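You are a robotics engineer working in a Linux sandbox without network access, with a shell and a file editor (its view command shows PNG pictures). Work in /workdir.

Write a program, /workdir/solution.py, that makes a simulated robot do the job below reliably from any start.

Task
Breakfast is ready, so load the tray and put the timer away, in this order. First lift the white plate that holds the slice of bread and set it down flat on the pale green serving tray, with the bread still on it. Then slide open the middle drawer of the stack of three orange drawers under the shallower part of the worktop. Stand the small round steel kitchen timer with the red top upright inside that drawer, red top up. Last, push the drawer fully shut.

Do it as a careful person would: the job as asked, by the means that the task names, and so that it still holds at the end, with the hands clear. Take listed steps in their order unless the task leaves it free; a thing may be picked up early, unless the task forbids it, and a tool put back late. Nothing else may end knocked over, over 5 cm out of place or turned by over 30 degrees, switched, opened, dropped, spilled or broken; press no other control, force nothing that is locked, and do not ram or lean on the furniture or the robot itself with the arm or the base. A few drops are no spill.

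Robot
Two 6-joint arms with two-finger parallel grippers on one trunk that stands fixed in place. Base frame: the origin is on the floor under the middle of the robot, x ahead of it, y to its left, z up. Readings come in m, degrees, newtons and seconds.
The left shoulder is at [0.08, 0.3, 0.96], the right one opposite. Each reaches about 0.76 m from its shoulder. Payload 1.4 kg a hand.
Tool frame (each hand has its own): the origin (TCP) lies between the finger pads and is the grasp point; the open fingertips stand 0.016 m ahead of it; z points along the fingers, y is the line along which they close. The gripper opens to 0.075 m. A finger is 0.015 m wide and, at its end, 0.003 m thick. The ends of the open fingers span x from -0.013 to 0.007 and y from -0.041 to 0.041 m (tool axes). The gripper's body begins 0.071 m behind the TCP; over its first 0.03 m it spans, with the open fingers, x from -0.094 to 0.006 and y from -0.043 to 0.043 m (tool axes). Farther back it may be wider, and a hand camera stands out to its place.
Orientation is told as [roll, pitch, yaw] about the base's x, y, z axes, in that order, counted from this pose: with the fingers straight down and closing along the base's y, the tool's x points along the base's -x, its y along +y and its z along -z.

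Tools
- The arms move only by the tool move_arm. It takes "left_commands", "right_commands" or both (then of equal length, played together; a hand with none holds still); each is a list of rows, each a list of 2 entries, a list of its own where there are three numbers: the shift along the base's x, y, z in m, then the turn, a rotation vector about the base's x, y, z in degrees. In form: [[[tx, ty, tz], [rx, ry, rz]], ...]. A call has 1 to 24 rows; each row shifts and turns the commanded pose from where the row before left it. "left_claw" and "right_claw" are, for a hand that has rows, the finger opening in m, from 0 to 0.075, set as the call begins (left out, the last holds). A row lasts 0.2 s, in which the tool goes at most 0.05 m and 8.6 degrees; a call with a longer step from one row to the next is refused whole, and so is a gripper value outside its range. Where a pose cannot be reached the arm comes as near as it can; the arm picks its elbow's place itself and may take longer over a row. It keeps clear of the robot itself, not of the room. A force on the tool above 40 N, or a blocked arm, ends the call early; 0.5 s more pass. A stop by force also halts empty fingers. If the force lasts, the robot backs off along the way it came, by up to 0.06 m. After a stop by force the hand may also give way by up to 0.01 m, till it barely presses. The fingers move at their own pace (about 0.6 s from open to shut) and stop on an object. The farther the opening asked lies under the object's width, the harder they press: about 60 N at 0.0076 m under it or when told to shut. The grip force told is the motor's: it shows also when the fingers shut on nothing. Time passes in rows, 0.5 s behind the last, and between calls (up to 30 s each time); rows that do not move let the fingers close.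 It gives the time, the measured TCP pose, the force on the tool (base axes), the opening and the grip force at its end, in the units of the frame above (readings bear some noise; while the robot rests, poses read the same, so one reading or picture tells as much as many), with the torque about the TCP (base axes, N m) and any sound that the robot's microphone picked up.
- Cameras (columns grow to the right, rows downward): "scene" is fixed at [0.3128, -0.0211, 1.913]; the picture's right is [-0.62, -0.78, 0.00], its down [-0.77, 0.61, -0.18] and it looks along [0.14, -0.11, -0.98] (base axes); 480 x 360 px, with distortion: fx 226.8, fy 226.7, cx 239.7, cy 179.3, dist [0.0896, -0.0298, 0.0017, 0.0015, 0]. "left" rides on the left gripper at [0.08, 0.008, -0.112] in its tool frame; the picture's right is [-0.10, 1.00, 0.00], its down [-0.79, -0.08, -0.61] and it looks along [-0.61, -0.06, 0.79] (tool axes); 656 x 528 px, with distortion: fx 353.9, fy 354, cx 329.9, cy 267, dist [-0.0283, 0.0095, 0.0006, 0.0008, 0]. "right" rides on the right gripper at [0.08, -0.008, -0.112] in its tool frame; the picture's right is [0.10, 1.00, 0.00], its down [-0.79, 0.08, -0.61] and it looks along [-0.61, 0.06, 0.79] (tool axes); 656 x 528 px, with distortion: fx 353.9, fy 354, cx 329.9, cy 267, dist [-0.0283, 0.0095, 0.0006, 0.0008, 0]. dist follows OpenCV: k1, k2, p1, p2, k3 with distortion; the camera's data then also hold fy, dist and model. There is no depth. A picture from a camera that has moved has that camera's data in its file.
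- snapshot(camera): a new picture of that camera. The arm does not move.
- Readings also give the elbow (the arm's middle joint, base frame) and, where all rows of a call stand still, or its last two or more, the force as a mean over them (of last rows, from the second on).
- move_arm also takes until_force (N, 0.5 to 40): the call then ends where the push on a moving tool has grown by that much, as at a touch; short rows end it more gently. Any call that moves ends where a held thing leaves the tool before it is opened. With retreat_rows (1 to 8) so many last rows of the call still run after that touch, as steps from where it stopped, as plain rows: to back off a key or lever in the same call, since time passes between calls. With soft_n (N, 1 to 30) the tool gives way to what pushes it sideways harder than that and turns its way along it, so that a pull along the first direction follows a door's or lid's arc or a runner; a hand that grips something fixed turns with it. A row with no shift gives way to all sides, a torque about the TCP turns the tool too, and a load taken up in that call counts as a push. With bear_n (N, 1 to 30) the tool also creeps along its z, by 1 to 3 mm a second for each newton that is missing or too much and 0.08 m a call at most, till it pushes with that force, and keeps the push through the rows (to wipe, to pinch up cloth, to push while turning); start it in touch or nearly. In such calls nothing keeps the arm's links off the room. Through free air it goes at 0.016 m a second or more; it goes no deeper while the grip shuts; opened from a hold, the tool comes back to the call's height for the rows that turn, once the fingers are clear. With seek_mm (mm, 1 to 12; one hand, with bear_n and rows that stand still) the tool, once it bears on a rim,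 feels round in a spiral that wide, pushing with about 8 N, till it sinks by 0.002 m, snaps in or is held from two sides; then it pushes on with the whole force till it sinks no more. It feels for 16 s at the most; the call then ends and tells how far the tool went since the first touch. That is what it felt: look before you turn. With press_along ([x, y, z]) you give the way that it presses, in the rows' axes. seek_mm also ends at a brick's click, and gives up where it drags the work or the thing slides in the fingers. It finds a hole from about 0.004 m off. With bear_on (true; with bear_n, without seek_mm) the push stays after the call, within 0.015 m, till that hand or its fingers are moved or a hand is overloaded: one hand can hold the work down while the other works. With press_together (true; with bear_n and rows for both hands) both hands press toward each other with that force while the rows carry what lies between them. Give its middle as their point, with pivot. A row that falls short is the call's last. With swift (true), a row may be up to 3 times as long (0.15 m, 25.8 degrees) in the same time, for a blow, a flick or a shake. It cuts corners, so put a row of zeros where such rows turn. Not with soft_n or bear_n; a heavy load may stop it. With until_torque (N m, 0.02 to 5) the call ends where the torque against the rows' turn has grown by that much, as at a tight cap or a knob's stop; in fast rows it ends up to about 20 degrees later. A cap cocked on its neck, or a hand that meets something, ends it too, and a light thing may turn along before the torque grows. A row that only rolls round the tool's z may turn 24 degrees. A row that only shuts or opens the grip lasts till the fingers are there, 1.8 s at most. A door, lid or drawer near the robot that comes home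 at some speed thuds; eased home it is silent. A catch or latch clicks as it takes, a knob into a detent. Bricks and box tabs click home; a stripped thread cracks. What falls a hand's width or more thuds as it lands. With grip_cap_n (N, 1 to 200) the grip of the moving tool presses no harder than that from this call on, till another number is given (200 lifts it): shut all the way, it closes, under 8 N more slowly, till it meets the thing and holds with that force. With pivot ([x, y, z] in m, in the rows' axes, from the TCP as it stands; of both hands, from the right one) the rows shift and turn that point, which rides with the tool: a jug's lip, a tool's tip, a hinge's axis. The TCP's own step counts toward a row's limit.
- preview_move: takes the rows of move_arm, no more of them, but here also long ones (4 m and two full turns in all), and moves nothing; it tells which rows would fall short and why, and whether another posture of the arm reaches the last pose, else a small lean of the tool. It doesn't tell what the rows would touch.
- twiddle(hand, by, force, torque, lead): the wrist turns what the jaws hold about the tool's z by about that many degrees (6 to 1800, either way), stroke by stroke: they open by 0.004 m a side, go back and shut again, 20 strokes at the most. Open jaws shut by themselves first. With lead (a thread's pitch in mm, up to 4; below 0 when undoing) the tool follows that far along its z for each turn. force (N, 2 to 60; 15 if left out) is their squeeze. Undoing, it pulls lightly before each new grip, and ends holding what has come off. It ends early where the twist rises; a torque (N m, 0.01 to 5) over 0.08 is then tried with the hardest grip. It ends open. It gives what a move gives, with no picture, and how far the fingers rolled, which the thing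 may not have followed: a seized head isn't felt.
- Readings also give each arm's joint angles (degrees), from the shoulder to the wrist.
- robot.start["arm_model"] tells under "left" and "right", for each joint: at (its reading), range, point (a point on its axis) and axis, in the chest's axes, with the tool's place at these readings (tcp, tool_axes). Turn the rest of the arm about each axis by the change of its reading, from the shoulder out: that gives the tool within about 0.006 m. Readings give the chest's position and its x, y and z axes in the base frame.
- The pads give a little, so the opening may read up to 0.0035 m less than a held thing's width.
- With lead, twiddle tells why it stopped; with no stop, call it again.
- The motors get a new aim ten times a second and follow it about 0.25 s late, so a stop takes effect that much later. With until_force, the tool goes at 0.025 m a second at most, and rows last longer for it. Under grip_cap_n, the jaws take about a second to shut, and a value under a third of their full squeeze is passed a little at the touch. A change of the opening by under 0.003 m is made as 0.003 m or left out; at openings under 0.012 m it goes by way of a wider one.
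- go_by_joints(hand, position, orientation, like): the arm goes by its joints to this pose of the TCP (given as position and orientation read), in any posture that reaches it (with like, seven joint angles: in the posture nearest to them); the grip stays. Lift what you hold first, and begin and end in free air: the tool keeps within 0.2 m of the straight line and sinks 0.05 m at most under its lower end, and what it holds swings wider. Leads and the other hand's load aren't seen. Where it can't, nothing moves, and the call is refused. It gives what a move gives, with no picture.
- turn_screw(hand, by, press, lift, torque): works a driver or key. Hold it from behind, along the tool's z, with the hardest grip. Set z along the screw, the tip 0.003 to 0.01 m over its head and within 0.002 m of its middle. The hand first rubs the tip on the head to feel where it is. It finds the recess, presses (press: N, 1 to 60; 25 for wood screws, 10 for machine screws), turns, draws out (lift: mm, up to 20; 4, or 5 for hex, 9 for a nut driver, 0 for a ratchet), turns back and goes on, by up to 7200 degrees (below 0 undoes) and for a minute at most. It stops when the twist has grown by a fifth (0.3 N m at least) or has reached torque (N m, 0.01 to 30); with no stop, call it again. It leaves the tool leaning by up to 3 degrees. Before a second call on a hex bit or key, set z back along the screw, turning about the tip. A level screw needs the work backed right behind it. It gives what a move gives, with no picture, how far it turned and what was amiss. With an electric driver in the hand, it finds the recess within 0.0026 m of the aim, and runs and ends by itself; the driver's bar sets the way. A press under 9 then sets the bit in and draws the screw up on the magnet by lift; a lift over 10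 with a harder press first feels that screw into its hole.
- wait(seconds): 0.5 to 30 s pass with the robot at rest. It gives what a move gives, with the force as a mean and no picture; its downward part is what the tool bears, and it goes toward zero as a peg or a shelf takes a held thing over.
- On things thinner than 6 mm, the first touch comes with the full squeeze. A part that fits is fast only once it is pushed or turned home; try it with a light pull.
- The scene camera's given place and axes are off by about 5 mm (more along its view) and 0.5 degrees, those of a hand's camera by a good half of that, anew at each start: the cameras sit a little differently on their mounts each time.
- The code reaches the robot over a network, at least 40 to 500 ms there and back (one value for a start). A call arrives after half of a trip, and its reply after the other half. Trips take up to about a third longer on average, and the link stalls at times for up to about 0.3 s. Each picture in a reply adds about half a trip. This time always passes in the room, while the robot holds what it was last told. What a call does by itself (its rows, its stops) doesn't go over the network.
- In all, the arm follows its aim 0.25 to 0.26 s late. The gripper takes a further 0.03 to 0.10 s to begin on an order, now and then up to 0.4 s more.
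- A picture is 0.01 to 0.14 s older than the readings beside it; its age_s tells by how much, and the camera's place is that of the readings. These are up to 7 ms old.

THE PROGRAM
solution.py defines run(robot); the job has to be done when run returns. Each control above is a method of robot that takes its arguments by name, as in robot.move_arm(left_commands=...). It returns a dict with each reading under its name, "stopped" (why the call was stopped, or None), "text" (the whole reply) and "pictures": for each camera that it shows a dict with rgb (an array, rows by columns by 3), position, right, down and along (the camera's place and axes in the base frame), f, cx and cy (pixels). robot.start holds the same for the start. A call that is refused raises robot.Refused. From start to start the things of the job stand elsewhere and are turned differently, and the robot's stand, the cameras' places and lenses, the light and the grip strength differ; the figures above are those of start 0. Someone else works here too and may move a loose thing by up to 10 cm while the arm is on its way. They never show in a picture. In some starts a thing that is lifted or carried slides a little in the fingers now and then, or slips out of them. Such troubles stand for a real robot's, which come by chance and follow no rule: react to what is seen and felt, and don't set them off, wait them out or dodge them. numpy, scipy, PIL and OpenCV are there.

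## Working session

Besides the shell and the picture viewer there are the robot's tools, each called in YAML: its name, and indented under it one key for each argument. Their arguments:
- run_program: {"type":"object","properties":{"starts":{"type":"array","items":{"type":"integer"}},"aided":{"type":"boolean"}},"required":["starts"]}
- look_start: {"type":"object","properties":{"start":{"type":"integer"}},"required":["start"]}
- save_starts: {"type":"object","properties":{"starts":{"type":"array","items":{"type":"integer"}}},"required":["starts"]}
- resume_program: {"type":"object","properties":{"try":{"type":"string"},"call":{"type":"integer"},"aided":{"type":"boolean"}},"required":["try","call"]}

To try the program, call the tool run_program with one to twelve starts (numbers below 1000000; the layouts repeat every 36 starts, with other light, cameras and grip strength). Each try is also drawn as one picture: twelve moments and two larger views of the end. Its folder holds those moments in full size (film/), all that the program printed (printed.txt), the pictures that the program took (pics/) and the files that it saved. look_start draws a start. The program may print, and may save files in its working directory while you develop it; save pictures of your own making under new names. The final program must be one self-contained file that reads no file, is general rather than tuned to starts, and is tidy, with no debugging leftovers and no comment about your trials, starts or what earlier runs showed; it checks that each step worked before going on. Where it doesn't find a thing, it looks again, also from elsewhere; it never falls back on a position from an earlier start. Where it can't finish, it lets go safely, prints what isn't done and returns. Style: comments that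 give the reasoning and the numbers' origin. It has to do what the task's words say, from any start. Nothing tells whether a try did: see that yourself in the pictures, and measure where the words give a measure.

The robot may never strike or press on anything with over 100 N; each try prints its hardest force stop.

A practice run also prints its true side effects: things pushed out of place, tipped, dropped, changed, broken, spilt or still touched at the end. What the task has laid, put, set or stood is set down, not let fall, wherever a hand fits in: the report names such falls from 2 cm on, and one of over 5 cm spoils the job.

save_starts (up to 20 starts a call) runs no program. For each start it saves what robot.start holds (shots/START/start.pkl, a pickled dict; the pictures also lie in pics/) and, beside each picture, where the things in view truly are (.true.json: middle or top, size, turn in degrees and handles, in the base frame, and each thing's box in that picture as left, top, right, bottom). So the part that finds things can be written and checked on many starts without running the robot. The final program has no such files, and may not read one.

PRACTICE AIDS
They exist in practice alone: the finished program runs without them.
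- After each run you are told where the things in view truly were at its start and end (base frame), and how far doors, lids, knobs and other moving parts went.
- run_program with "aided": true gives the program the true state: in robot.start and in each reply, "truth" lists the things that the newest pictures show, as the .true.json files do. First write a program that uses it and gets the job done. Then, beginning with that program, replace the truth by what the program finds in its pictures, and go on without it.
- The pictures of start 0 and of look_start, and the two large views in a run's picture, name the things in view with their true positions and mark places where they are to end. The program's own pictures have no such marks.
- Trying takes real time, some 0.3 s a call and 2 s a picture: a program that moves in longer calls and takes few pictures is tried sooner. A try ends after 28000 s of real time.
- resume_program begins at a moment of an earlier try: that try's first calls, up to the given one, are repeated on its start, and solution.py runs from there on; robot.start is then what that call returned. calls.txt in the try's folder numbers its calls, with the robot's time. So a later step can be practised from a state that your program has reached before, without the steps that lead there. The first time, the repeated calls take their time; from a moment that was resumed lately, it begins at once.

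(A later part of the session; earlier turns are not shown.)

View /workdir/runs/004_start0/film.png

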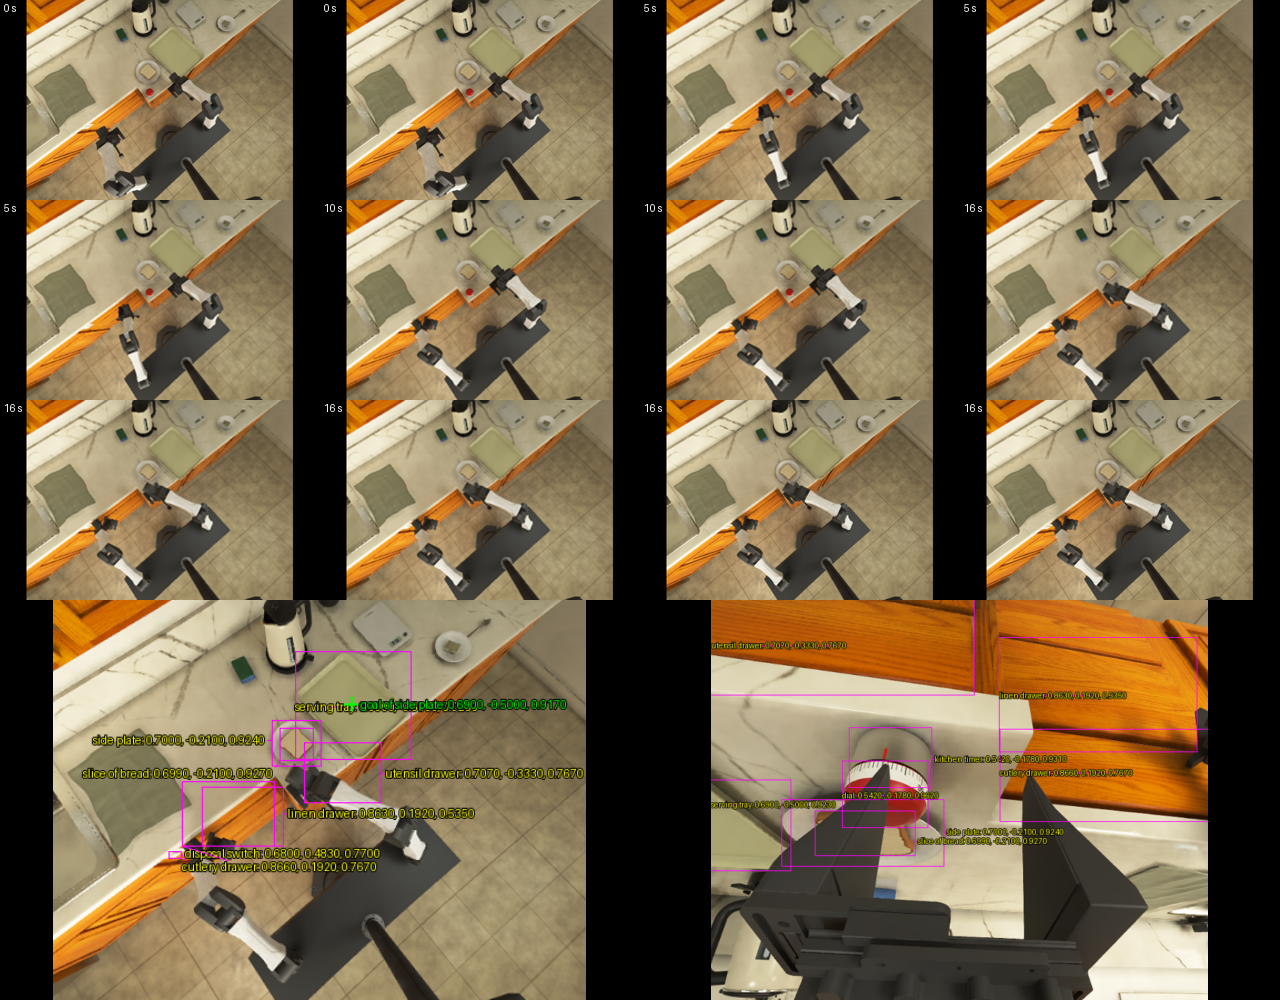

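View /workdir/runs/004_start0/pics/006_left.png

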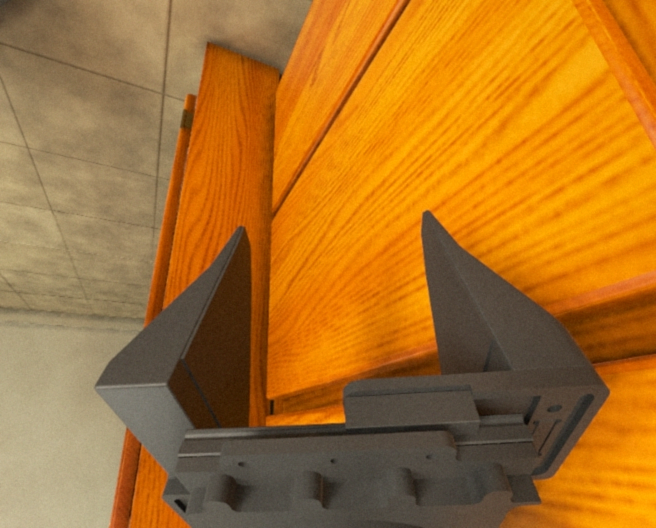

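```bash
cd /workdir/runs/004_start0; grep -v "^chest\|^\[\]\|^left" printed.txt | cut -c1-250 | tail -36; cat pics/006_left.json; cd /workdir; python3 - <<'E'
import pickle,numpy as np
for i in [0,1,3,7]:
    s=pickle.load(open(f'shots/{i}/start.pkl','rb'))
    print(s['arm_model']['right'])
    for c in ('left','right'):
        p=s['pictures'][c]; print(p['f'],p['fy'],p['cx'],p['cy'],p['dist'],p['model'],p['rgb'].shape)
for i in range(36):
    s=pickle.load(open(f'shots/{i}/start.pkl','rb'))
    print(i,[(round(p['f']),p['model'],p['rgb'].shape[:2],np.round(p['dist'],2).tolist()[:2]) for p in s['pictures'].values()])
E
```

```text
right hand out of reach, approached as far as the arm can: row 5 (row 5: joint 4 at its end (1 is at the shoulder); short by 0.027 m and 2.0 degrees)
right joints allow a turn about the tool's z of: [110.0, -130.0]
GO right [ 0.52 -0.21  1.  ] [0, -50, 0]
t: 13.4
right_position: [0.4987, -0.2232, 0.963]
right_orientation: [1.2, -48.6, -0.9]
right_wrist_force: [1.1, -0.4, -0.1]
right_torque: [0.07, 0.01, 0.05]
right_width: 0.075
right_grasp_force: 0.1
right_joint angles: [12.3, 7.1, 0.0, 111.9, 13.0, 98.6, 8.8]
right_elbow: [0.1122, -0.2891, 1.2221]
right joints allow a turn about the tool's z of: [110.0, -130.0]
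GO right [ 0.5  -0.21  1.05] [0, -20, 0]
t: 14.9
right_position: [0.4752, -0.2239, 1.0119]
right_orientation: [-0.5, -17.9, 0.4]
right_wrist_force: [-9.5, -2.3, -5.4]
right_torque: [0.02, -0.09, 0.04]
right_width: 0.075
right_grasp_force: 0.0
right_joint angles: [10.8, 28.6, 0.0, 60.9, 73.0, 93.7, 9.9]
right_elbow: [0.2038, -0.2729, 1.192]
right joints allow a turn about the tool's z of: [110.0, -130.0]
GO right [ 0.5  -0.11  1.03] [0, -20, 0]
t: 16.2
right_position: [0.4764, -0.1235, 0.9925]
right_orientation: [0.3, -18.1, 0.2]
right_wrist_force: [3.5, 0.9, 1.6]
right_torque: [0.03, 0.07, 0.08]
right_width: 0.075
right_grasp_force: 0.1
right_joint angles: [23.4, 36.6, 0.0, 52.7, 74.0, 96.7, 22.2]
right_elbow: [0.2229, -0.23, 1.1721]
right joints allow a turn about the tool's z of: [90.0, -140.0]
{'stopped': None, 'text': 'right hand would fall short: row 1 (row 1: joint 4 at its end (1 is at the shoulder); short by 0.461 m and 0.0 degrees; no clear posture reaches the last pose from here)', 'right hand would fall short': 'row 1 (row 1: joint
{"position": [0.5349, 0.4443, 0.7231], "right": [0.901, 0.4337, 0.0054], "down": [0.1655, -0.3553, 0.92], "along": [0.4009, -0.828, -0.3919], "f": 353.9, "cx": 329.9, "cy": 267.0, "fy": 354.0, "dist": [-0.0283, 0.0095, 0.0006, 0.0008, 0], "model": "radial", "age_s": 0.036}{'at': [-0.28, 26.66, 0.0, 93.24, 60.48, 90.42, -0.31], 'range': [[-148.0, 173.0], [-88.0, 118.0], [0.0, 0.0], [2.0, 175.0], [-88.0, 88.0], [2.0, 178.0], [-118.0, 118.0]], 'point': [[0.06, -0.3, -0.0409], [0.08, -0.3001, 0.0], [0.08, -0.3001, 0.0], [0.1985, -0.3007, 0.2359], [0.4408, -0.3019, 0.1658], [0.4798, -0.3021, 0.0916], [0.44, -0.3021, 0.0565]], 'axis': [[0.0, 0.0, 1.0], [0.005, 1.0, 0.0], [0.0, 0.0, 0.0], [0.005, 1.0, 0.0], [0.005, 1.0, 0.0], [-1.0, 0.005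, 0.0067], [-0.0067, -0.0072, -1.0]], 'slides': [False, False, False, False, False, False, False], 'tcp': [0.3951, -0.3031, -0.0742], 'tool_axes': [[-1.0, -0.0004, 0.0067], [-0.0005, 1.0, -0.0072], [-0.0067, -0.0072, -1.0]]}
353.9 354.0 329.9 267.0 [-0.0283  0.0095  0.0006  0.0008  0.    ] radial (528, 656, 3)
353.9 354.0 329.9 267.0 [-0.0283  0.0095  0.0006  0.0008  0.    ] radial (528, 656, 3)
{'at': [-0.22, 26.2, 0.0, 92.99, 59.47, 90.72, -0.15], 'range': [[-148.0, 173.0], [-88.0, 118.0], [0.0, 0.0], [2.0, 175.0], [-88.0, 88.0], [2.0, 178.0], [-118.0, 118.0]], 'point': [[0.06, -0.3, -0.0409], [0.08, -0.3001, 0.0], [0.08, -0.3001, 0.0], [0.1966, -0.3005, 0.2369], [0.4397, -0.3014, 0.1697], [0.4809, -0.3016, 0.0967], [0.4423, -0.3019, 0.0605]], 'axis': [[0.0, 0.0, 1.0], [0.0038, 1.0, 0.0], [0.0, 0.0, 0.0], [0.0038, 1.0, 0.0], [0.0038, 1.0, 0.0], [-0.9997, 0.0038, -0.0233], [0.0233, -0.0126, -0.9997]], 'slides': [False, False, False, False, False, False, False], 'tcp': [0.4013, -0.3035, -0.0715], 'tool_axes': [[-0.9997, 0.0012, -0.0233], [0.0015, 0.9999, -0.0126], [0.0233, -0.0126, -0.9997]]}
353.9 354.0 329.9 267.0 [-0.0283  0.0095  0.0006  0.0008  0.    ] radial (528, 656, 3)
353.9 354.0 329.9 267.0 [-0.0283  0.0095  0.0006  0.0008  0.    ] radial (528, 656, 3)
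{'at': [12.22, 51.67, 0.0, 54.15, 74.12, 89.73, 12.11], 'range': [[-148.0, 173.0], [-88.0, 118.0], [0.0, 0.0], [2.0, 175.0], [-88.0, 88.0], [2.0, 178.0], [-118.0, 118.0]], 'point': [[0.06, -0.3, -0.0409], [0.0795, -0.2957, 0.0], [0.0795, -0.2957, 0.0], [0.2819, -0.2519, 0.1637], [0.5283, -0.1986, 0.1547], [0.567, -0.1902, 0.0807], [0.5284, -0.1984, 0.0454]], 'axis': [[0.0, 0.0, 1.0], [-0.2117, 0.9773, 0.0], [0.0, 0.0, 0.0], [-0.2117, 0.9773, 0.0], [-0.2117, 0.9773, 0.0], [-0.9773, -0.2117, -0.0011], [0.0001, 0.0048, -1.0]], 'slides': [False, False, False, False, False, False, False], 'tcp': [0.4844, -0.1978, -0.0856], 'tool_axes': [[-1.0, -0.0019, -0.0001], [-0.0019, 1.0, 0.0048], [0.0001, 0.0048, -1.0]]}
353.9 354.0 329.9 267.0 [-0.0283  0.0095  0.0006  0.0008  0.    ] radial (528, 656, 3)
353.9 354.0 329.9 267.0 [-0.0283  0.0095  0.0006  0.0008  0.    ] radial (528, 656, 3)
{'at': [-0.26, 7.98, 0.0, 118.37, 53.68, 90.32, -0.23], 'range': [[-148.0, 173.0], [-88.0, 118.0], [0.0, 0.0], [2.0, 175.0], [-88.0, 88.0], [2.0, 178.0], [-118.0, 118.0]], 'point': [[0.06, -0.3, -0.0409], [0.08, -0.3001, 0.0], [0.08, -0.3001, 0.0], [0.1166, -0.3002, 0.2614], [0.3495, -0.3013, 0.1646], [0.389, -0.3015, 0.0905], [0.3495, -0.3015, 0.0553]], 'axis': [[0.0, 0.0, 1.0], [0.0046, 1.0, 0.0], [0.0, 0.0, 0.0], [0.0046, 1.0, 0.0], [0.0046, 1.0, 0.0], [-1.0, 0.0046, 0.0005], [-0.0006, -0.0056, -1.0]], 'slides': [False, False, False, False, False, False, False], 'tcp': [0.3054, -0.3022, -0.0757], 'tool_axes': [[-1.0, 0.0005, 0.0006], [0.0005, 1.0, -0.0056], [-0.0006, -0.0056, -1.0]]}
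353.9 354.0 329.9 267.0 [-0.0283  0.0095  0.0006  0.0008  0.    ] radial (528, 656, 3)
353.9 354.0 329.9 267.0 [-0.0283  0.0095  0.0006  0.0008  0.    ] radial (528, 656, 3)
0 [(227, 'radial', (360, 480), [0.09, -0.03]), (354, 'radial', (528, 656), [-0.03, 0.01]), (354, 'radial', (528, 656), [-0.03, 0.01])]
1 [(247, 'radial', (360, 480), [0.09, -0.03]), (354, 'radial', (528, 656), [-0.03, 0.01]), (354, 'radial', (528, 656), [-0.03, 0.01])]
2 [(372, 'radial', (360, 480), [0.09, -0.03]), (354, 'radial', (528, 656), [-0.03, 0.01]), (354, 'radial', (528, 656), [-0.03, 0.01])]
3 [(458, 'radial', (360, 480), [0.09, -0.03]), (354, 'radial', (528, 656), [-0.03, 0.01]), (354, 'radial', (528, 656), [-0.03, 0.01])]
4 [(292, 'radial', (360, 480), [0.09, -0.03]), (354, 'radial', (528, 656), [-0.03, 0.01]), (354, 'radial', (528, 656), [-0.03, 0.01])]
5 [(235, 'radial', (360, 480), [0.09, -0.03]), (354, 'radial', (528, 656), [-0.03, 0.01]), (354, 'radial', (528, 656), [-0.03, 0.01])]
6 [(474, 'radial', (360, 480), [0.09, -0.03]), (354, 'radial', (528, 656), [-0.03, 0.01]), (354, 'radial', (528, 656), [-0.03, 0.01])]
7 [(358, 'radial', (360, 480), [0.09, -0.03]), (354, 'radial', (528, 656), [-0.03, 0.01]), (354, 'radial', (528, 656), [-0.03, 0.01])]
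8 [(307, 'radial', (360, 480), [0.09, -0.03]), (354, 'radial', (528, 656), [-0.03, 0.01]), (354, 'radial', (528, 656), [-0.03, 0.01])]
9 [(316, 'radial', (360, 480), [0.09, -0.03]), (354, 'radial', (528, 656), [-0.03, 0.01]), (354, 'radial', (528, 656), [-0.03, 0.01])]
10 [(336, 'radial', (360, 480), [0.09, -0.03]), (354, 'radial', (528, 656), [-0.03, 0.01]), (354, 'radial', (528, 656), [-0.03, 0.01])]
11 [(424, 'radial', (360, 480), [0.09, -0.03]), (354, 'radial', (528, 656), [-0.03, 0.01]), (354, 'radial', (528, 656), [-0.03, 0.01])]
12 [(219, 'radial', (360, 480), [0.09, -0.03]), (354, 'radial', (528, 656), [-0.03, 0.01]), (354, 'radial', (528, 656), [-0.03, 0.01])]
13 [(217, 'radial', (360, 480), [0.09, -0.03]), (354, 'radial', (528, 656), [-0.03, 0.01]), (354, 'radial', (528, 656), [-0.03, 0.01])]
14 [(268, 'radial', (360, 480), [0.09, -0.03]), (354, 'radial', (528, 656), [-0.03, 0.01]), (354, 'radial', (528, 656), [-0.03, 0.01])]
15 [(410, 'radial', (360, 480), [0.09, -0.03]), (354, 'radial', (528, 656), [-0.03, 0.01]), (354, 'radial', (528, 656), [-0.03, 0.01])]
16 [(299, 'radial', (360, 480), [0.09, -0.03]), (354, 'radial', (528, 656), [-0.03, 0.01]), (354, 'radial', (528, 656), [-0.03, 0.01])]
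17 [(215, 'radial', (360, 480), [0.09, -0.03]), (354, 'radial', (528, 656), [-0.03, 0.01]), (354, 'radial', (528, 656), [-0.03, 0.01])]
18 [(294, 'radial', (360, 480), [0.09, -0.03]), (354, 'radial', (528, 656), [-0.03, 0.01]), (354, 'radial', (528, 656), [-0.03, 0.01])]
19 [(292, 'radial', (360, 480), [0.09, -0.03]), (354, 'radial', (528, 656), [-0.03, 0.01]), (354, 'radial', (528, 656), [-0.03, 0.01])]
20 [(329, 'radial', (360, 480), [0.09, -0.03]), (354, 'radial', (528, 656), [-0.03, 0.01]), (354, 'radial', (528, 656), [-0.03, 0.01])]
21 [(317, 'radial', (360, 480), [0.09, -0.03]), (354, 'radial', (528, 656), [-0.03, 0.01]), (354, 'radial', (528, 656), [-0.03, 0.01])]
22 [(474, 'radial', (360, 480), [0.09, -0.03]), (354, 'radial', (528, 656), [-0.03, 0.01]), (354, 'radial', (528, 656), [-0.03, 0.01])]
23 [(282, 'radial', (360, 480), [0.09, -0.03]), (354, 'radial', (528, 656), [-0.03, 0.01]), (354, 'radial', (528, 656), [-0.03, 0.01])]
24 [(355, 'radial', (360, 480), [0.09, -0.03]), (354, 'radial', (528, 656), [-0.03, 0.01]), (354, 'radial', (528, 656), [-0.03, 0.01])]
25 [(242, 'radial', (360, 480), [0.09, -0.03]), (354, 'radial', (528, 656), [-0.03, 0.01]), (354, 'radial', (528, 656), [-0.03, 0.01])]
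26 [(365, 'radial', (360, 480), [0.09, -0.03]), (354, 'radial', (528, 656), [-0.03, 0.01]), (354, 'radial', (528, 656), [-0.03, 0.01])]
27 [(353, 'radial', (360, 480), [0.09, -0.03]), (354, 'radial', (528, 656), [-0.03, 0.01]), (354, 'radial', (528, 656), [-0.03, 0.01])]
28 [(434, 'radial', (360, 480), [0.09, -0.03]), (354, 'radial', (528, 656), [-0.03, 0.01]), (354, 'radial', (528, 656), [-0.03, 0.01])]
29 [(361, 'radial', (360, 480), [0.09, -0.03]), (354, 'radial', (528, 656), [-0.03, 0.01]), (354, 'radial', (528, 656), [-0.03, 0.01])]
30 [(337, 'radial', (360, 480), [0.09, -0.03]), (354, 'radial', (528, 656), [-0.03, 0.01]), (354, 'radial', (528, 656), [-0.03, 0.01])]
31 [(233, 'radial', (360, 480), [0.09, -0.03]), (354, 'radial', (528, 656), [-0.03, 0.01]), (354, 'radial', (528, 656), [-0.03, 0.01])]
32 [(360, 'radial', (360, 480), [0.09, -0.03]), (354, 'radial', (528, 656), [-0.03, 0.01]), (354, 'radial', (528, 656), [-0.03, 0.01])]
33 [(474, 'radial', (360, 480), [0.09, -0.03]), (354, 'radial', (528, 656), [-0.03, 0.01]), (354, 'radial', (528, 656), [-0.03, 0.01])]
34 [(319, 'radial', (360, 480), [0.09, -0.03]), (354, 'radial', (528, 656), [-0.03, 0.01]), (354, 'radial', (528, 656), [-0.03, 0.01])]
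35 [(256, 'radial', (360, 480), [0.09, -0.03]), (354, 'radial', (528, 656), [-0.03, 0.01]), (354, 'radial', (528, 656), [-0.03, 0.01])]
```

```bash
mkdir -p /workdir/dev; cd /workdir/dev; cat > base.py <<'E'
import numpy as np, json, pickle, cv2
from scipy.spatial.transform import Rotation as Rot
R0=np.diag([-1.,1,-1])
def rpy(o): return Rot.from_euler('xyz',o,degrees=True).as_matrix()@R0
def to_rpy(R): return Rot.from_matrix(R@R0).as_euler('xyz',degrees=True)
def rot(axis,deg): return Rot.from_rotvec(np.array(axis,float)*deg,degrees=True).as_matrix()
SIDE={'left':1,'right':-1}
L1,L2,L3,L4,OFF,BEND=0.264,0.2523,0.074,0.1662,0.0442,13.75
def ik(h,p,R):
    """q = yaw (ccw), shoulder, elbow, wrist pitch, wrist yaw(0 straight), roll"""
    z=R[:,2]; W=np.array(p)-L4*z-OFF*R[:,0]
    d=W-np.array([0.06,0.3*SIDE[h],0.96])
    a=np.arctan2(d[1],d[0]); e=np.array([np.cos(a),np.sin(a),0]); n=np.array([-e[1],e[0],0])
    s=np.arctan2(z@e,z[2])
    if s<-np.pi/4: s+=2*np.pi
    wy=np.arcsin(np.clip(z@n,-1,1))
    r=d@e-0.02-L3*np.sin(s); v=d[2]-L3*np.cos(s)
    D=np.hypot(r,v)
    c=(D*D-L1*L1-L2*L2)/(2*L1*L2)
    if abs(c)>1: return None
    b=np.arccos(c)
    q2=np.arctan2(r,v)-np.arctan2(L2*np.sin(b),L1+L2*np.cos(b))
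    q4=b+np.radians(BEND); q5=s-q2-q4
    x0=np.cos(s)*e-np.sin(s)*np.array([0,0,1.]); y0=np.cross(z,x0)
    roll=np.arctan2(R[:,0]@y0,R[:,0]@x0)
    return np.degrees([a,q2,q4,q5,wy,roll])
def fk(h,q,links=False):
    a,q2,q4,q5,wy,roll=np.radians(q)
    e=np.array([np.cos(a),np.sin(a),0]); n=np.array([-e[1],e[0],0]); up=np.array([0,0,1.])
    dirn=lambda t: np.sin(t)*e+np.cos(t)*up
    S=np.array([0.06,0.3*SIDE[h],0.96])+0.02*e
    E=S+L1*dirn(q2); J=E+L2*dirn(q2+q4-np.radians(BEND)); s=q2+q4+q5
    W=J+L3*dirn(s); z=np.cos(wy)*dirn(s)+np.sin(wy)*n
    x0=dirn(s+np.pi/2); y0=np.cross(z,x0); x=np.cos(roll)*x0+np.sin(roll)*y0
    R=np.column_stack([x,np.cross(z,x),z]); p=W+L4*z+OFF*x
    return (p,R,(S,E,J,W)) if links else (p,R)
LO=np.array([-140,-88,14,-88,-88,-118]); HI=np.array([140,118,175,88,88,118])
def margin(h,p,R):
    q=ik(h,p,R)
    return -99 if q is None else min((q-LO).min(),(HI-q).min())
class B:
    def __init__(s,robot):
        s.r=robot; s.last=robot.start; s.n=0; s.log=[]
    def pose(s,h): return np.array(s.last[h+'_position']),rpy(s.last[h+'_orientation'])
    def show(s,h,tag=''):
        l=s.last
        extra=[x for x in l['text'].split('\n') if not x.startswith(('t:','left_','right_','chest','left joints allow','right joints allow'))]
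        print(tag,'t',l['t'],'p',l[h+'_position'],'o',l[h+'_orientation'],'F',l[h+'_wrist_force'],'T',l[h+'_torque'],'w',l[h+'_width'],l[h+'_grasp_force'],'stop',l['stopped'],extra)
    def rows(s,h,rows,claw=None,**k):
        if claw is not None: k[h+'_claw']=claw
        for i in range(0,len(rows),24):
            s.last=s.r.move_arm(**{h+'_commands':[[list(map(float,a)),list(map(float,b))] for a,b in rows[i:i+24]]},**k)
            if s.last['stopped']: break
    def go(s,h,p,o=None,step=0.04,joint=False,fix=0,**k):
        p0,Ra=s.pose(h); Rb=Ra if o is None else (o if np.shape(o)==(3,3) else rpy(o)); p=np.array(p,float)
        if margin(h,p,Rb)<0: print('UNREACHABLE',p,o,ik(h,p,Rb)); return
        rv=Rot.from_matrix(Rb@Ra.T).as_rotvec(degrees=True)
        n=int(max(1,np.ceil(np.linalg.norm(p-p0)/step),np.ceil(np.linalg.norm(rv)/8)))
        rows=[[(p-p0)/n,rv/n]]*n
        if joint:
            qa,qb=ik(h,p0,Ra),ik(h,p,Rb)
            while True:
                P=[fk(h,qa+(qb-qa)*t) for t in np.linspace(0,1,n+1)]
                rows=[[b[0]-a[0],Rot.from_matrix(b[1]@a[1].T).as_rotvec(degrees=True)] for a,b in zip(P,P[1:])]
                if max(np.linalg.norm(r[0]) for r in rows)<=step and max(np.linalg.norm(r[1]) for r in rows)<=8: break
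                n+=1
        s.rows(h,rows,**k)
        s.show(h,f'GO {h} {np.round(p,3)} {np.round(to_rpy(Rb))}')
        if fix: s.go(h,p,Rb,fix=fix-1)
    def shift(s,h,d,n=1,rv=(0,0,0),**k):
        s.rows(h,[[np.array(d)/n,np.array(rv)/n]]*n,**k); s.show(h,f'SH {np.round(d,4)}')
    def snap(s,c):
        r=s.r.snapshot(camera=c); s.log.append((c,dict(s.last),r)); 
        pickle.dump(s.log,open('log.pkl','wb')); return r
E
python3 - <<'E'
from base import *
for h,p,o in [('left',[0.4525, 0.1983, 0.7035],[-0.9, -45.4, 0.2]),('left',[0.6021, 0.1995, 0.6649],[-0.6, -45.0, 45.2]),('left',[0.5894, 0.3326, 0.6636],[-2.8, -29.0, -58.1]),('right',[0.4764, -0.1235, 0.9925],[0.3, -18.1, 0.2])]:
    q=ik(h,p,rpy(o)); print(q.round(1), fk(h,q)[0].round(4), to_rpy(fk(h,q)[1]).round(1))
E
cat > e1.py <<'E'
def run(robot):
    b=B(robot)
    L='left'
    b.go(L,[0.45,0.2,0.72],[0,-45,0],claw=0.075); b.snap(L)
    b.go(L,[0.58,0.38,0.66],[0,-60,0]); b.snap(L)
    b.go(L,[0.62,0.38,0.70],[0,-60,0]); b.snap(L)
    b.go(L,[0.60,0.30,0.72],[0,-40,-45]); b.snap(L)
    b.go(L,[0.61,0.36,0.70],[0,-60,-55]); b.snap(L)
    b.go(L,[0.63,0.38,0.68],[0,-75,-60]); b.snap(L)
    b.go(L,[0.55,0.2,0.70],[0,-90,0]); b.snap(L)
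    b.go(L,[0.64,0.2,0.70],[0,-90,0]); b.snap(L)
    b.go(L,[0.45,0.3,0.80],[0,-45,0])
    R='right'
    b.go(R,[0.40,-0.3,1.0],[0,-20,0])
    b.go(R,[0.55,-0.25,1.05],[0,-40,0]); b.snap(R)
    b.go(R,[0.57,-0.25,0.97],[0,-60,0]); b.snap(R)
    b.go(R,[0.50,-0.25,0.93],[0,-70,0]); b.snap(R)
    b.snap('scene')
E
cat base.py e1.py > ../solution.py
```

```text
[-18.   44.4 134.5 -43.   12.  -13. ] [0.4525 0.1983 0.7035] [ -0.9 -45.4   0.2]
[-18.5  74.   66.7  14.8  39.  -54.6] [0.6021 0.1995 0.6649] [ -0.6 -45.   45.2]
[  8.   78.7  50.5  40.9 -27.6  64.4] [0.5894 0.3326 0.6636] [ -2.8 -29.  -58.1]
[23.3 36.6 52.7 73.9 -6.7 22.1] [ 0.4764 -0.1235  0.9925] [  0.3 -18.1   0.2]
```

run_program:
  starts: [0]
  aided: true

```text
start 0: the program ran to its end; ended at 22 s after 24 calls; force stops 0; side effects: none; picture: runs/005_start0/film.png
truly, at the start (base frame, m): side plate middle [0.7, -0.21, 0.924], turned -90.0 degrees; serving tray top [0.69, -0.5, 0.917], turned 6.0 degrees; linen drawer middle [0.863, 0.192, 0.535], slid to 0.0 (shut 0.0, open 0.4); kitchen timer middle [0.545, -0.11, 0.931], turned -90.0 degrees; dial middle [0.545, -0.11, 0.962], turned to 0.0 degrees (shut 0.0, open 355.0); slice of bread middle [0.699, -0.21, 0.927]; utensil drawer middle [0.707, -0.333, 0.767], slid to 0.0 (shut 0.0, open 0.4); disposal switch middle [0.68, 0.483, 0.77], turned to -7.0 degrees (shut -7.0, open 7.0); serving tray middle [0.69, -0.5, 0.923], turned 5.0 degrees
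truly, at the end (base frame, m): side plate middle [0.7, -0.21, 0.924], turned -90.0 degrees; serving tray top [0.69, -0.5, 0.917], turned 6.0 degrees; linen drawer middle [0.863, 0.192, 0.535], slid to 0.0 (shut 0.0, open 0.4); kitchen timer middle [0.545, -0.11, 0.931], turned -90.0 degrees; dial middle [0.545, -0.11, 0.962], turned to 0.0 degrees (shut 0.0, open 355.0); slice of bread middle [0.699, -0.21, 0.927]; utensil drawer middle [0.707, -0.333, 0.767], slid to 0.0 (shut 0.0, open 0.4); disposal switch middle [0.68, 0.483, 0.77], turned to -7.0 degrees (shut -7.0, open 7.0); serving tray middle [0.69, -0.5, 0.923], turned 5.0 degrees; cutlery drawer middle [0.866, 0.192, 0.767], slid to -0.0 (shut 0.0, open 0.4)
truly, parts that move: linen drawer slides from 0 (shut) to 400 (open) mm: 0 at the start, 0 to 0 on the way, 0 at the end; dial turns from 0 (shut) to 355 (open) degrees: 0 at the start, 0 to 0 on the way, 0 at the end; utensil drawer slides from 0 (shut) to 400 (open) mm: 0 at the start, 0 to 0 on the way, 0 at the end; disposal switch turns from -7 (shut) to 7 (open) degrees: -7 at the start, -7 to -7 on the way, -7 at the end; cutlery drawer slides from 0 (shut) to 400 (open) mm: 0 at the start, 0 to 0 on the way, -0 at the end
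GO left [0.45 0.2  0.72] [  0. -45.   0.] t 1.9 p [0.4516, 0.1984, 0.7239] o [-0.1, -45.2, -0.2] F [-0.8, 1.5, 4.4] T [0.02, 0.12, -0.08] w 0.075 0.0 stop None []
GO left [0.58 0.38 0.66] [  0. -60.   0.] t 4.0 p [0.5784, 0.3813, 0.6617] o [0.1, -59.9, 0.7] F [-3.6, -1.3, 3.7] T [-0.01, -0.02, 0.07] w 0.075 0.0 stop None []
GO left [0.62 0.38 0.7 ] [  0. -60.   0.] t 5.3 p [0.6133, 0.3824, 0.6865] o [-0.4, -59.1, 0.3] F [-0.4, 0.4, -2.5] T [0.03, -0.11, 0.05] w 0.075 0.1 stop None []
GO left [0.6  0.3  0.72] [  0. -40. -45.] t 7.6 p [0.6061, 0.3022, 0.7305] o [0.5, -40.9, -45.0] F [-10.4, -2.2, 2.6] T [0.08, -0.08, 0.1] w 0.075 0.0 stop None []
GO left [0.61 0.36 0.7 ] [  0. -60. -55.] t 9.2 p [0.6112, 0.3557, 0.702] o [0.9, -59.8, -56.6] F [-8.3, -3.4, 4.0] T [0.08, 0.03, 0.01] w 0.075 0.0 stop None []
GO left [0.63 0.38 0.68] [  0. -75. -60.] t 10.6 p [0.62, 0.3727, 0.6751] o [-17.5, -75.2, -43.8] F [-10.6, -6.1, 4.8] T [-0.04, -0.01, -0.03] w 0.0749 0.0 stop None []
UNREACHABLE [0.55 0.2  0.7 ] [0, -90, 0] [-1.71623939e+01  8.21734834e+01  1.15360563e+02 -1.07534047e+02
  1.71623939e+01 -2.71883613e-15]
solution.py:85: UserWarning: Gimbal lock detected. Setting third angle to zero since it is not possible to uniquely determine all angles.
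  b.go(L,[0.64,0.2,0.70],[0,-90,0]); b.snap(L)
GO left [0.64 0.2  0.7 ] [  0. -90.   0.] t 13.4 p [0.6507, 0.2072, 0.7054] o [82.6, -86.2, -81.4] F [-3.2, 0.1, 4.5] T [0.0, -0.02, -0.09] w 0.075 0.1 stop None []
GO left [0.45 0.3  0.8 ] [  0. -45.   0.] t 15.7 p [0.4508, 0.2982, 0.7935] o [0.3, -44.9, 0.4] F [4.5, 0.2, -4.4] T [0.04, -0.12, 0.06] w 0.075 0.1 stop None []
GO right [ 0.4 -0.3  1. ] [  0. -20.   0.] t 16.9 p [0.4001, -0.3018, 0.9942] o [-0.3, -19.3, 0.0] F [-0.5, -0.8, -2.3] T [-0.03, -0.1, 0.06] w 0.075 0.0 stop None []
GO right [ 0.55 -0.25  1.05] [  0. -40.   0.] t 18.6 p [0.5454, -0.2493, 1.0561] o [0.3, -40.4, 0.1] F [-4.8, -1.6, -2.5] T [0.01, 0.11, 0.1] w 0.075 0.0 stop None []
GO right [ 0.57 -0.25  0.97] [  0. -60.   0.] t 20.1 p [0.576, -0.2479, 0.967] o [0.8, -59.9, -0.8] F [5.2, 0.2, 1.4] T [0.07, 0.13, 0.03] w 0.075 0.0 stop None []
GO right [ 0.5  -0.25  0.93] [  0. -70.   0.] t 21.6 p [0.5005, -0.2504, 0.9306] o [-0.4, -69.8, 0.3] F [5.8, 0.2, -0.3] T [0.02, 0.1, 0.03] w 0.075 0.0 stop None []
```

```bash
cd /workdir; cat > dev/mont.py <<'E'
import sys,glob
from PIL import Image,ImageDraw
# usage: mont.py out cols scale files...
out,cols,sc=sys.argv[1],int(sys.argv[2]),float(sys.argv[3]); fs=sys.argv[4:]
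w,h=int(656*sc),int(528*sc)
im=Image.new('RGB',(w*cols,h*((len(fs)+cols-1)//cols)))
for j,f in enumerate(fs):
    a=Image.open(f).convert('RGB')
    if 'scene' not in f and 'film' not in f: a=a.rotate(180)
    a=a.resize((w,int(w*a.height/a.width)),Image.LANCZOS)
    ImageDraw.Draw(a).text((3,3),'/'.join(f.split('/')[-3::2]),fill=(0,255,255))
    im.paste(a,(w*(j%cols),h*(j//cols)))
im.save(out)
E
ls runs/005_start0 runs/005_start0/pics/*.png; python3 dev/mont.py pics/a.png 3 1 $(ls runs/005_start0/pics/*left.png | sed -n '2,7p'); python3 dev/mont.py pics/b.png 2 1 $(ls runs/005_start0/pics/*left.png | tail -1) $(ls runs/005_start0/pics/*right.png | tail -3)
```

```text
runs/005_start0/pics/000_left.png
runs/005_start0/pics/000_right.png
runs/005_start0/pics/000_scene.png
runs/005_start0/pics/002_left.png
runs/005_start0/pics/004_left.png
runs/005_start0/pics/007_left.png
runs/005_start0/pics/009_left.png
runs/005_start0/pics/011_left.png
runs/005_start0/pics/014_left.png
runs/005_start0/pics/015_left.png
runs/005_start0/pics/017_left.png
runs/005_start0/pics/022_right.png
runs/005_start0/pics/024_right.png
runs/005_start0/pics/027_right.png
runs/005_start0/pics/028_scene.png

runs/005_start0:
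calls.txt
film
film.png
log.pkl
pics
printed.txt
solution.py
```

View /workdir/pics/a.png

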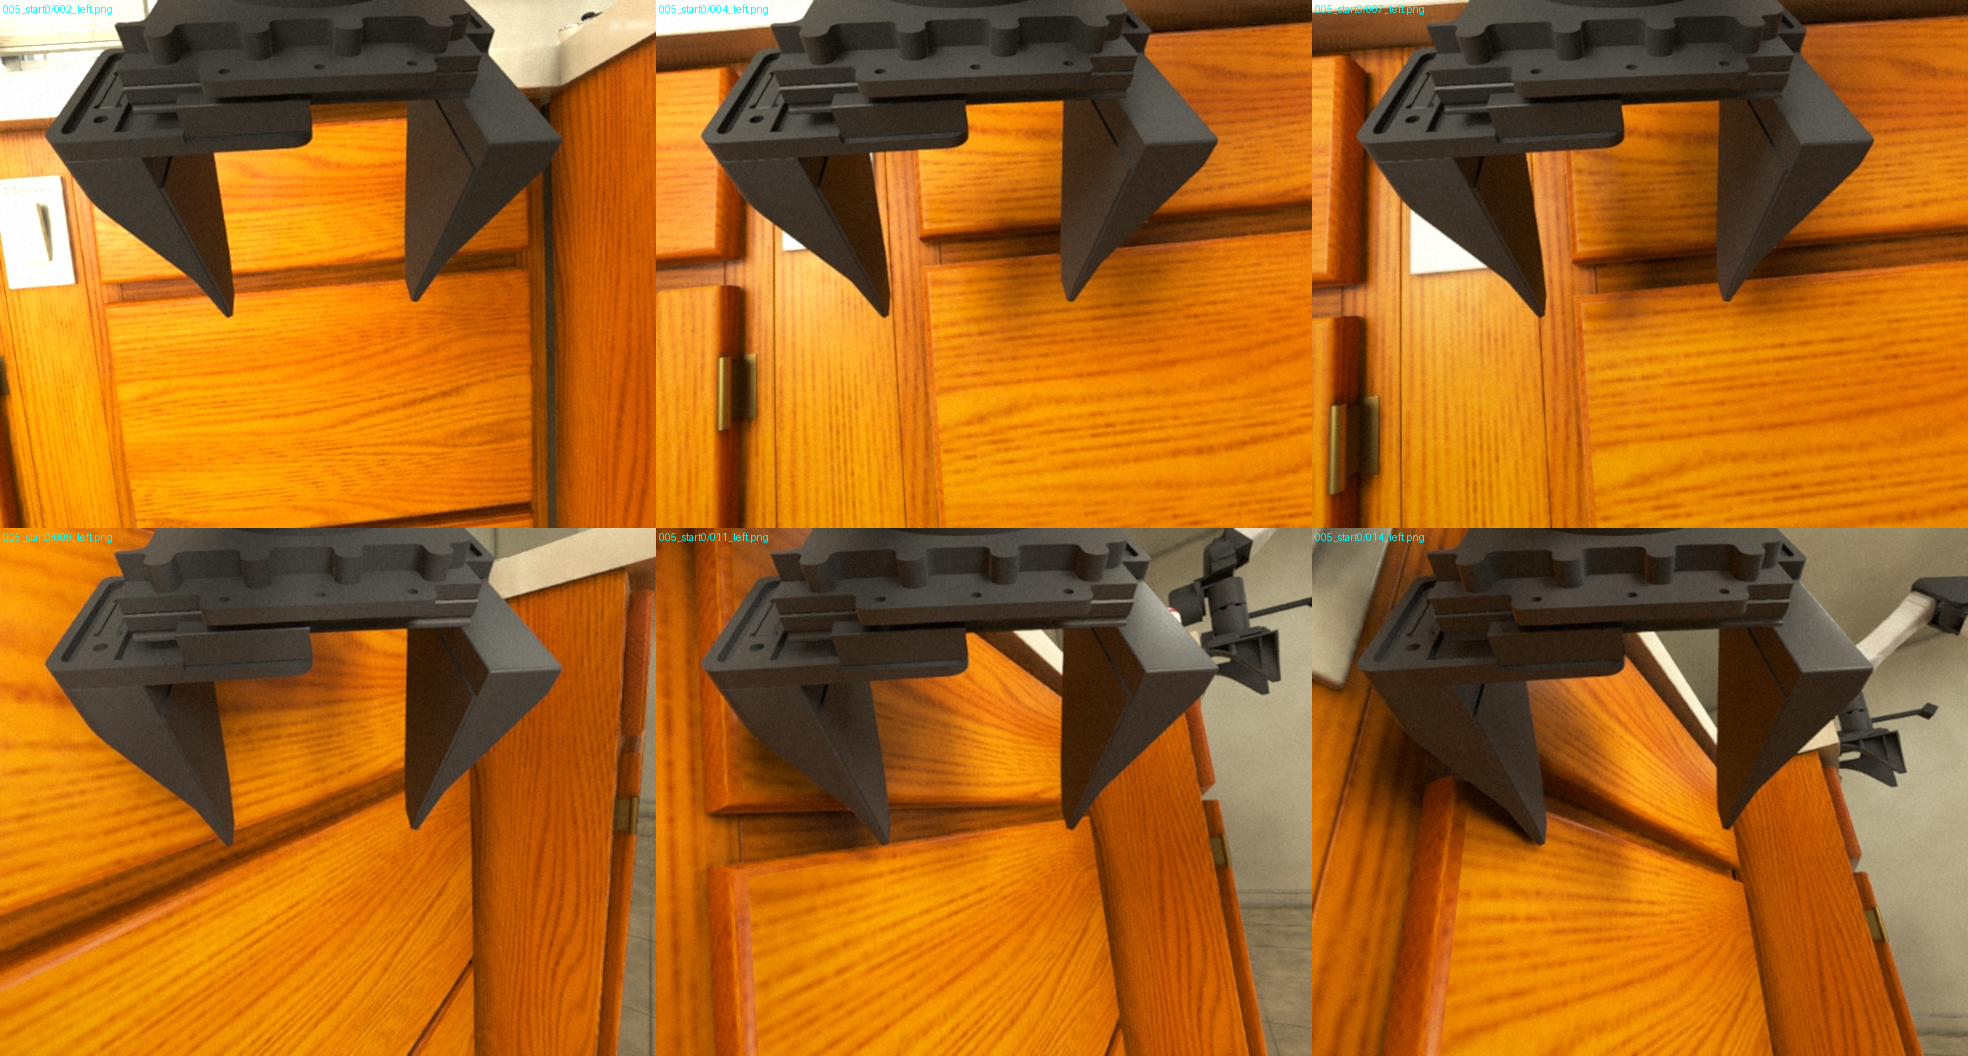

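View /workdir/pics/b.png

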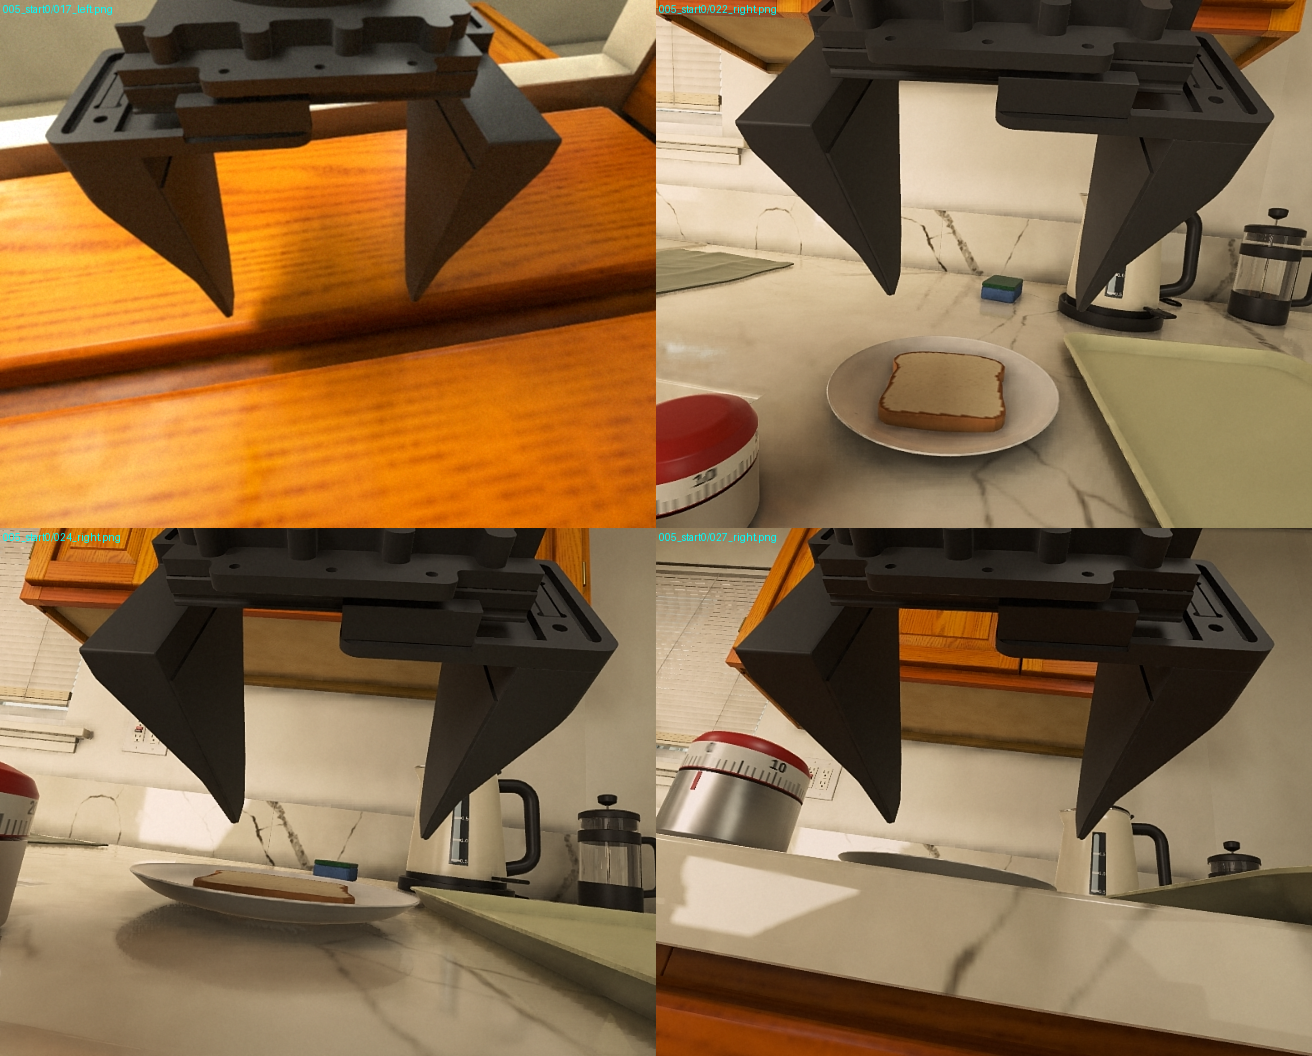

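```bash
cd /workdir/dev; cat > e2.py <<'E'
def run(robot):
    b=B(robot)
    L='left'
    X,Y,Z=np.eye(3)
    def O(tilt,spin,side=0): return rot(X,side)@rot(Y,-tilt)@rot(Z,spin)@R0
    b.go(L,[0.50,0.3,0.72],O(20,-70),claw=0.075)
    b.go(L,[0.62,0.30,0.66],O(25,-70),fix=1); b.snap(L)
    b.go(L,[0.625,0.38,0.65],O(30,-75)); b.snap(L)
    b.go(L,[0.625,0.42,0.63],O(30,-80,-20)); b.snap(L)
    b.go(L,[0.625,0.20,0.65],O(30,-70,0)); b.snap(L)
    b.go(L,[0.58,0.20,0.68],O(25,0,0)); b.snap(L)
    b.go(L,[0.62,0.20,0.66],O(40,0,0)); b.snap(L)
    b.go(L,[0.40,0.20,0.66],O(35,0,0)); b.snap(L)
    b.go(L,[0.42,0.20,0.55],O(35,0,0)); b.snap(L)
E
cat base.py e2.py > ../solution.py
```

```text
(no output)
```

run_program:
  starts: [0]

```text
start 0: the program ran to its end; ended at 18 s after 18 calls; force stops 1, the hardest at 40 N; side effects: none; picture: runs/006_start0/film.png
truly, at the start (base frame, m): side plate middle [0.7, -0.21, 0.924], turned -90.0 degrees; serving tray top [0.69, -0.5, 0.917], turned 6.0 degrees; linen drawer middle [0.863, 0.192, 0.535], slid to 0.0 (shut 0.0, open 0.4); kitchen timer middle [0.545, -0.11, 0.931], turned -90.0 degrees; dial middle [0.545, -0.11, 0.962], turned to 0.0 degrees (shut 0.0, open 355.0); slice of bread middle [0.699, -0.21, 0.927]; utensil drawer middle [0.707, -0.333, 0.767], slid to 0.0 (shut 0.0, open 0.4); disposal switch middle [0.68, 0.483, 0.77], turned to -7.0 degrees (shut -7.0, open 7.0); serving tray middle [0.69, -0.5, 0.923], turned 5.0 degrees
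truly, at the end (base frame, m): side plate middle [0.7, -0.21, 0.924], turned -90.0 degrees; serving tray top [0.69, -0.5, 0.917], turned 6.0 degrees; linen drawer middle [0.863, 0.192, 0.535], slid to -0.0 (shut 0.0, open 0.4); kitchen timer middle [0.545, -0.11, 0.931], turned -90.0 degrees; dial middle [0.545, -0.11, 0.962], turned to 0.0 degrees (shut 0.0, open 355.0); slice of bread middle [0.699, -0.21, 0.927]; utensil drawer middle [0.707, -0.333, 0.767], slid to 0.0 (shut 0.0, open 0.4); serving tray middle [0.69, -0.5, 0.923], turned 5.0 degrees; disposal switch middle [0.68, 0.483, 0.77], turned to -7.0 degrees (shut -7.0, open 7.0)
truly, parts that move: linen drawer slides from 0 (shut) to 400 (open) mm: 0 at the start, 0 to 0 on the way, -0 at the end; dial turns from 0 (shut) to 355 (open) degrees: 0 at the start, 0 to 0 on the way, 0 at the end; utensil drawer slides from 0 (shut) to 400 (open) mm: 0 at the start, 0 to 0 on the way, 0 at the end; disposal switch turns from -7 (shut) to 7 (open) degrees: -7 at the start, -7 to -7 on the way, -7 at the end; cutlery drawer slides from 0 (shut) to 400 (open) mm: 0 at the start, 0 to 0 on the way, -0 at the end; right sink cabinet door turns from 0 (shut) to 105 (open) degrees: 0 at the start, 0 to 0 on the way, 0 at the end
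GO left [0.5  0.3  0.72] [ 19.  -7. -71.] t 2.8 p [0.5021, 0.3014, 0.7262] o [19.5, -6.7, -70.6] F [0.3, 0.1, 2.2] T [0.03, 0.06, 0.07] w 0.075 0.0 stop None []
GO left [0.62 0.3  0.66] [ 24.  -8. -72.] t 4.2 p [0.6147, 0.2965, 0.6608] o [22.5, -8.3, -72.2] F [-15.2, 1.7, 7.2] T [-0.28, -0.77, -0.29] w 0.0747 0.1 stop None []
GO left [0.62 0.3  0.66] [ 24.  -8. -72.] t 5.1 p [0.615, 0.2974, 0.6604] o [22.3, -8.1, -72.4] F [-17.0, 1.0, 7.9] T [-0.42, -1.47, -0.53] w 0.0745 0.1 stop None []
GO left [0.625 0.38  0.65 ] [ 29.  -7. -77.] t 6.7 p [0.6265, 0.3513, 0.6459] o [27.2, -8.7, -78.3] F [-3.2, 0.3, 1.6] T [0.01, 0.01, 0.02] w 0.075 0.0 stop stopped in row 3 (left hand): the force on the tool passed its limit at 40 N (the readings are from after the stop); the commanded pose is now the measured one ['stops so far: 1, the hardest at 40 N', 'stopped in row 3 (left hand): the force on the tool passed its limit at 40 N (the readings are from after the stop); the commanded pose is now the measured one']
GO left [0.625 0.42  0.63 ] [ 26. -25. -80.] t 8.2 p [0.6251, 0.4062, 0.6352] o [25.7, -26.3, -81.3] F [-7.8, -2.0, 4.3] T [-0.14, 0.05, -0.02] w 0.075 0.0 stop None ['stops so far: 1, the hardest at 40 N']
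GO left [0.625 0.2   0.65 ] [ 28. -10. -73.] t 10.3 p [0.6183, 0.2237, 0.644] o [28.2, -6.7, -69.8] F [-10.5, 3.5, 4.6] T [0.02, -0.02, 0.03] w 0.0749 0.0 stop None ['stops so far: 1, the hardest at 40 N']
GO left [0.58 0.2  0.68] [  0. -25.   0.] t 13.0 p [0.5857, 0.1876, 0.6753] o [2.2, -26.7, -1.5] F [7.5, -2.1, -4.0] T [0.1, -0.02, -0.02] w 0.075 0.2 stop None ['stops so far: 1, the hardest at 40 N']
GO left [0.62 0.2  0.66] [  0. -40.   0.] t 14.4 p [0.6275, 0.1968, 0.6765] o [-0.9, -41.3, 0.9] F [0.0, -0.4, 2.7] T [0.05, 0.08, -0.03] w 0.075 0.0 stop None ['stops so far: 1, the hardest at 40 N']
GO left [0.4  0.2  0.66] [  0. -35.   0.] t 16.5 p [0.3925, 0.2045, 0.6475] o [0.3, -33.4, -0.3] F [-0.6, 0.3, -6.8] T [-0.05, -0.03, -0.04] w 0.075 0.1 stop None ['stops so far: 1, the hardest at 40 N']
GO left [0.42 0.2  0.55] [  0. -35.   0.] t 18.0 p [0.4229, 0.1958, 0.5568] o [-0.5, -35.9, 0.3] F [-0.9, -1.0, 4.9] T [0.02, 0.11, -0.01] w 0.075 0.1 stop None ['stops so far: 1, the hardest at 40 N']
```

```bash
cd /workdir; d=$(ls -d runs/* | tail -1); echo $d; python3 dev/mont.py pics/a.png 3 1 $(ls $d/pics/*left.png | sed -n '2,7p')
```

```text
runs/006_start0
```

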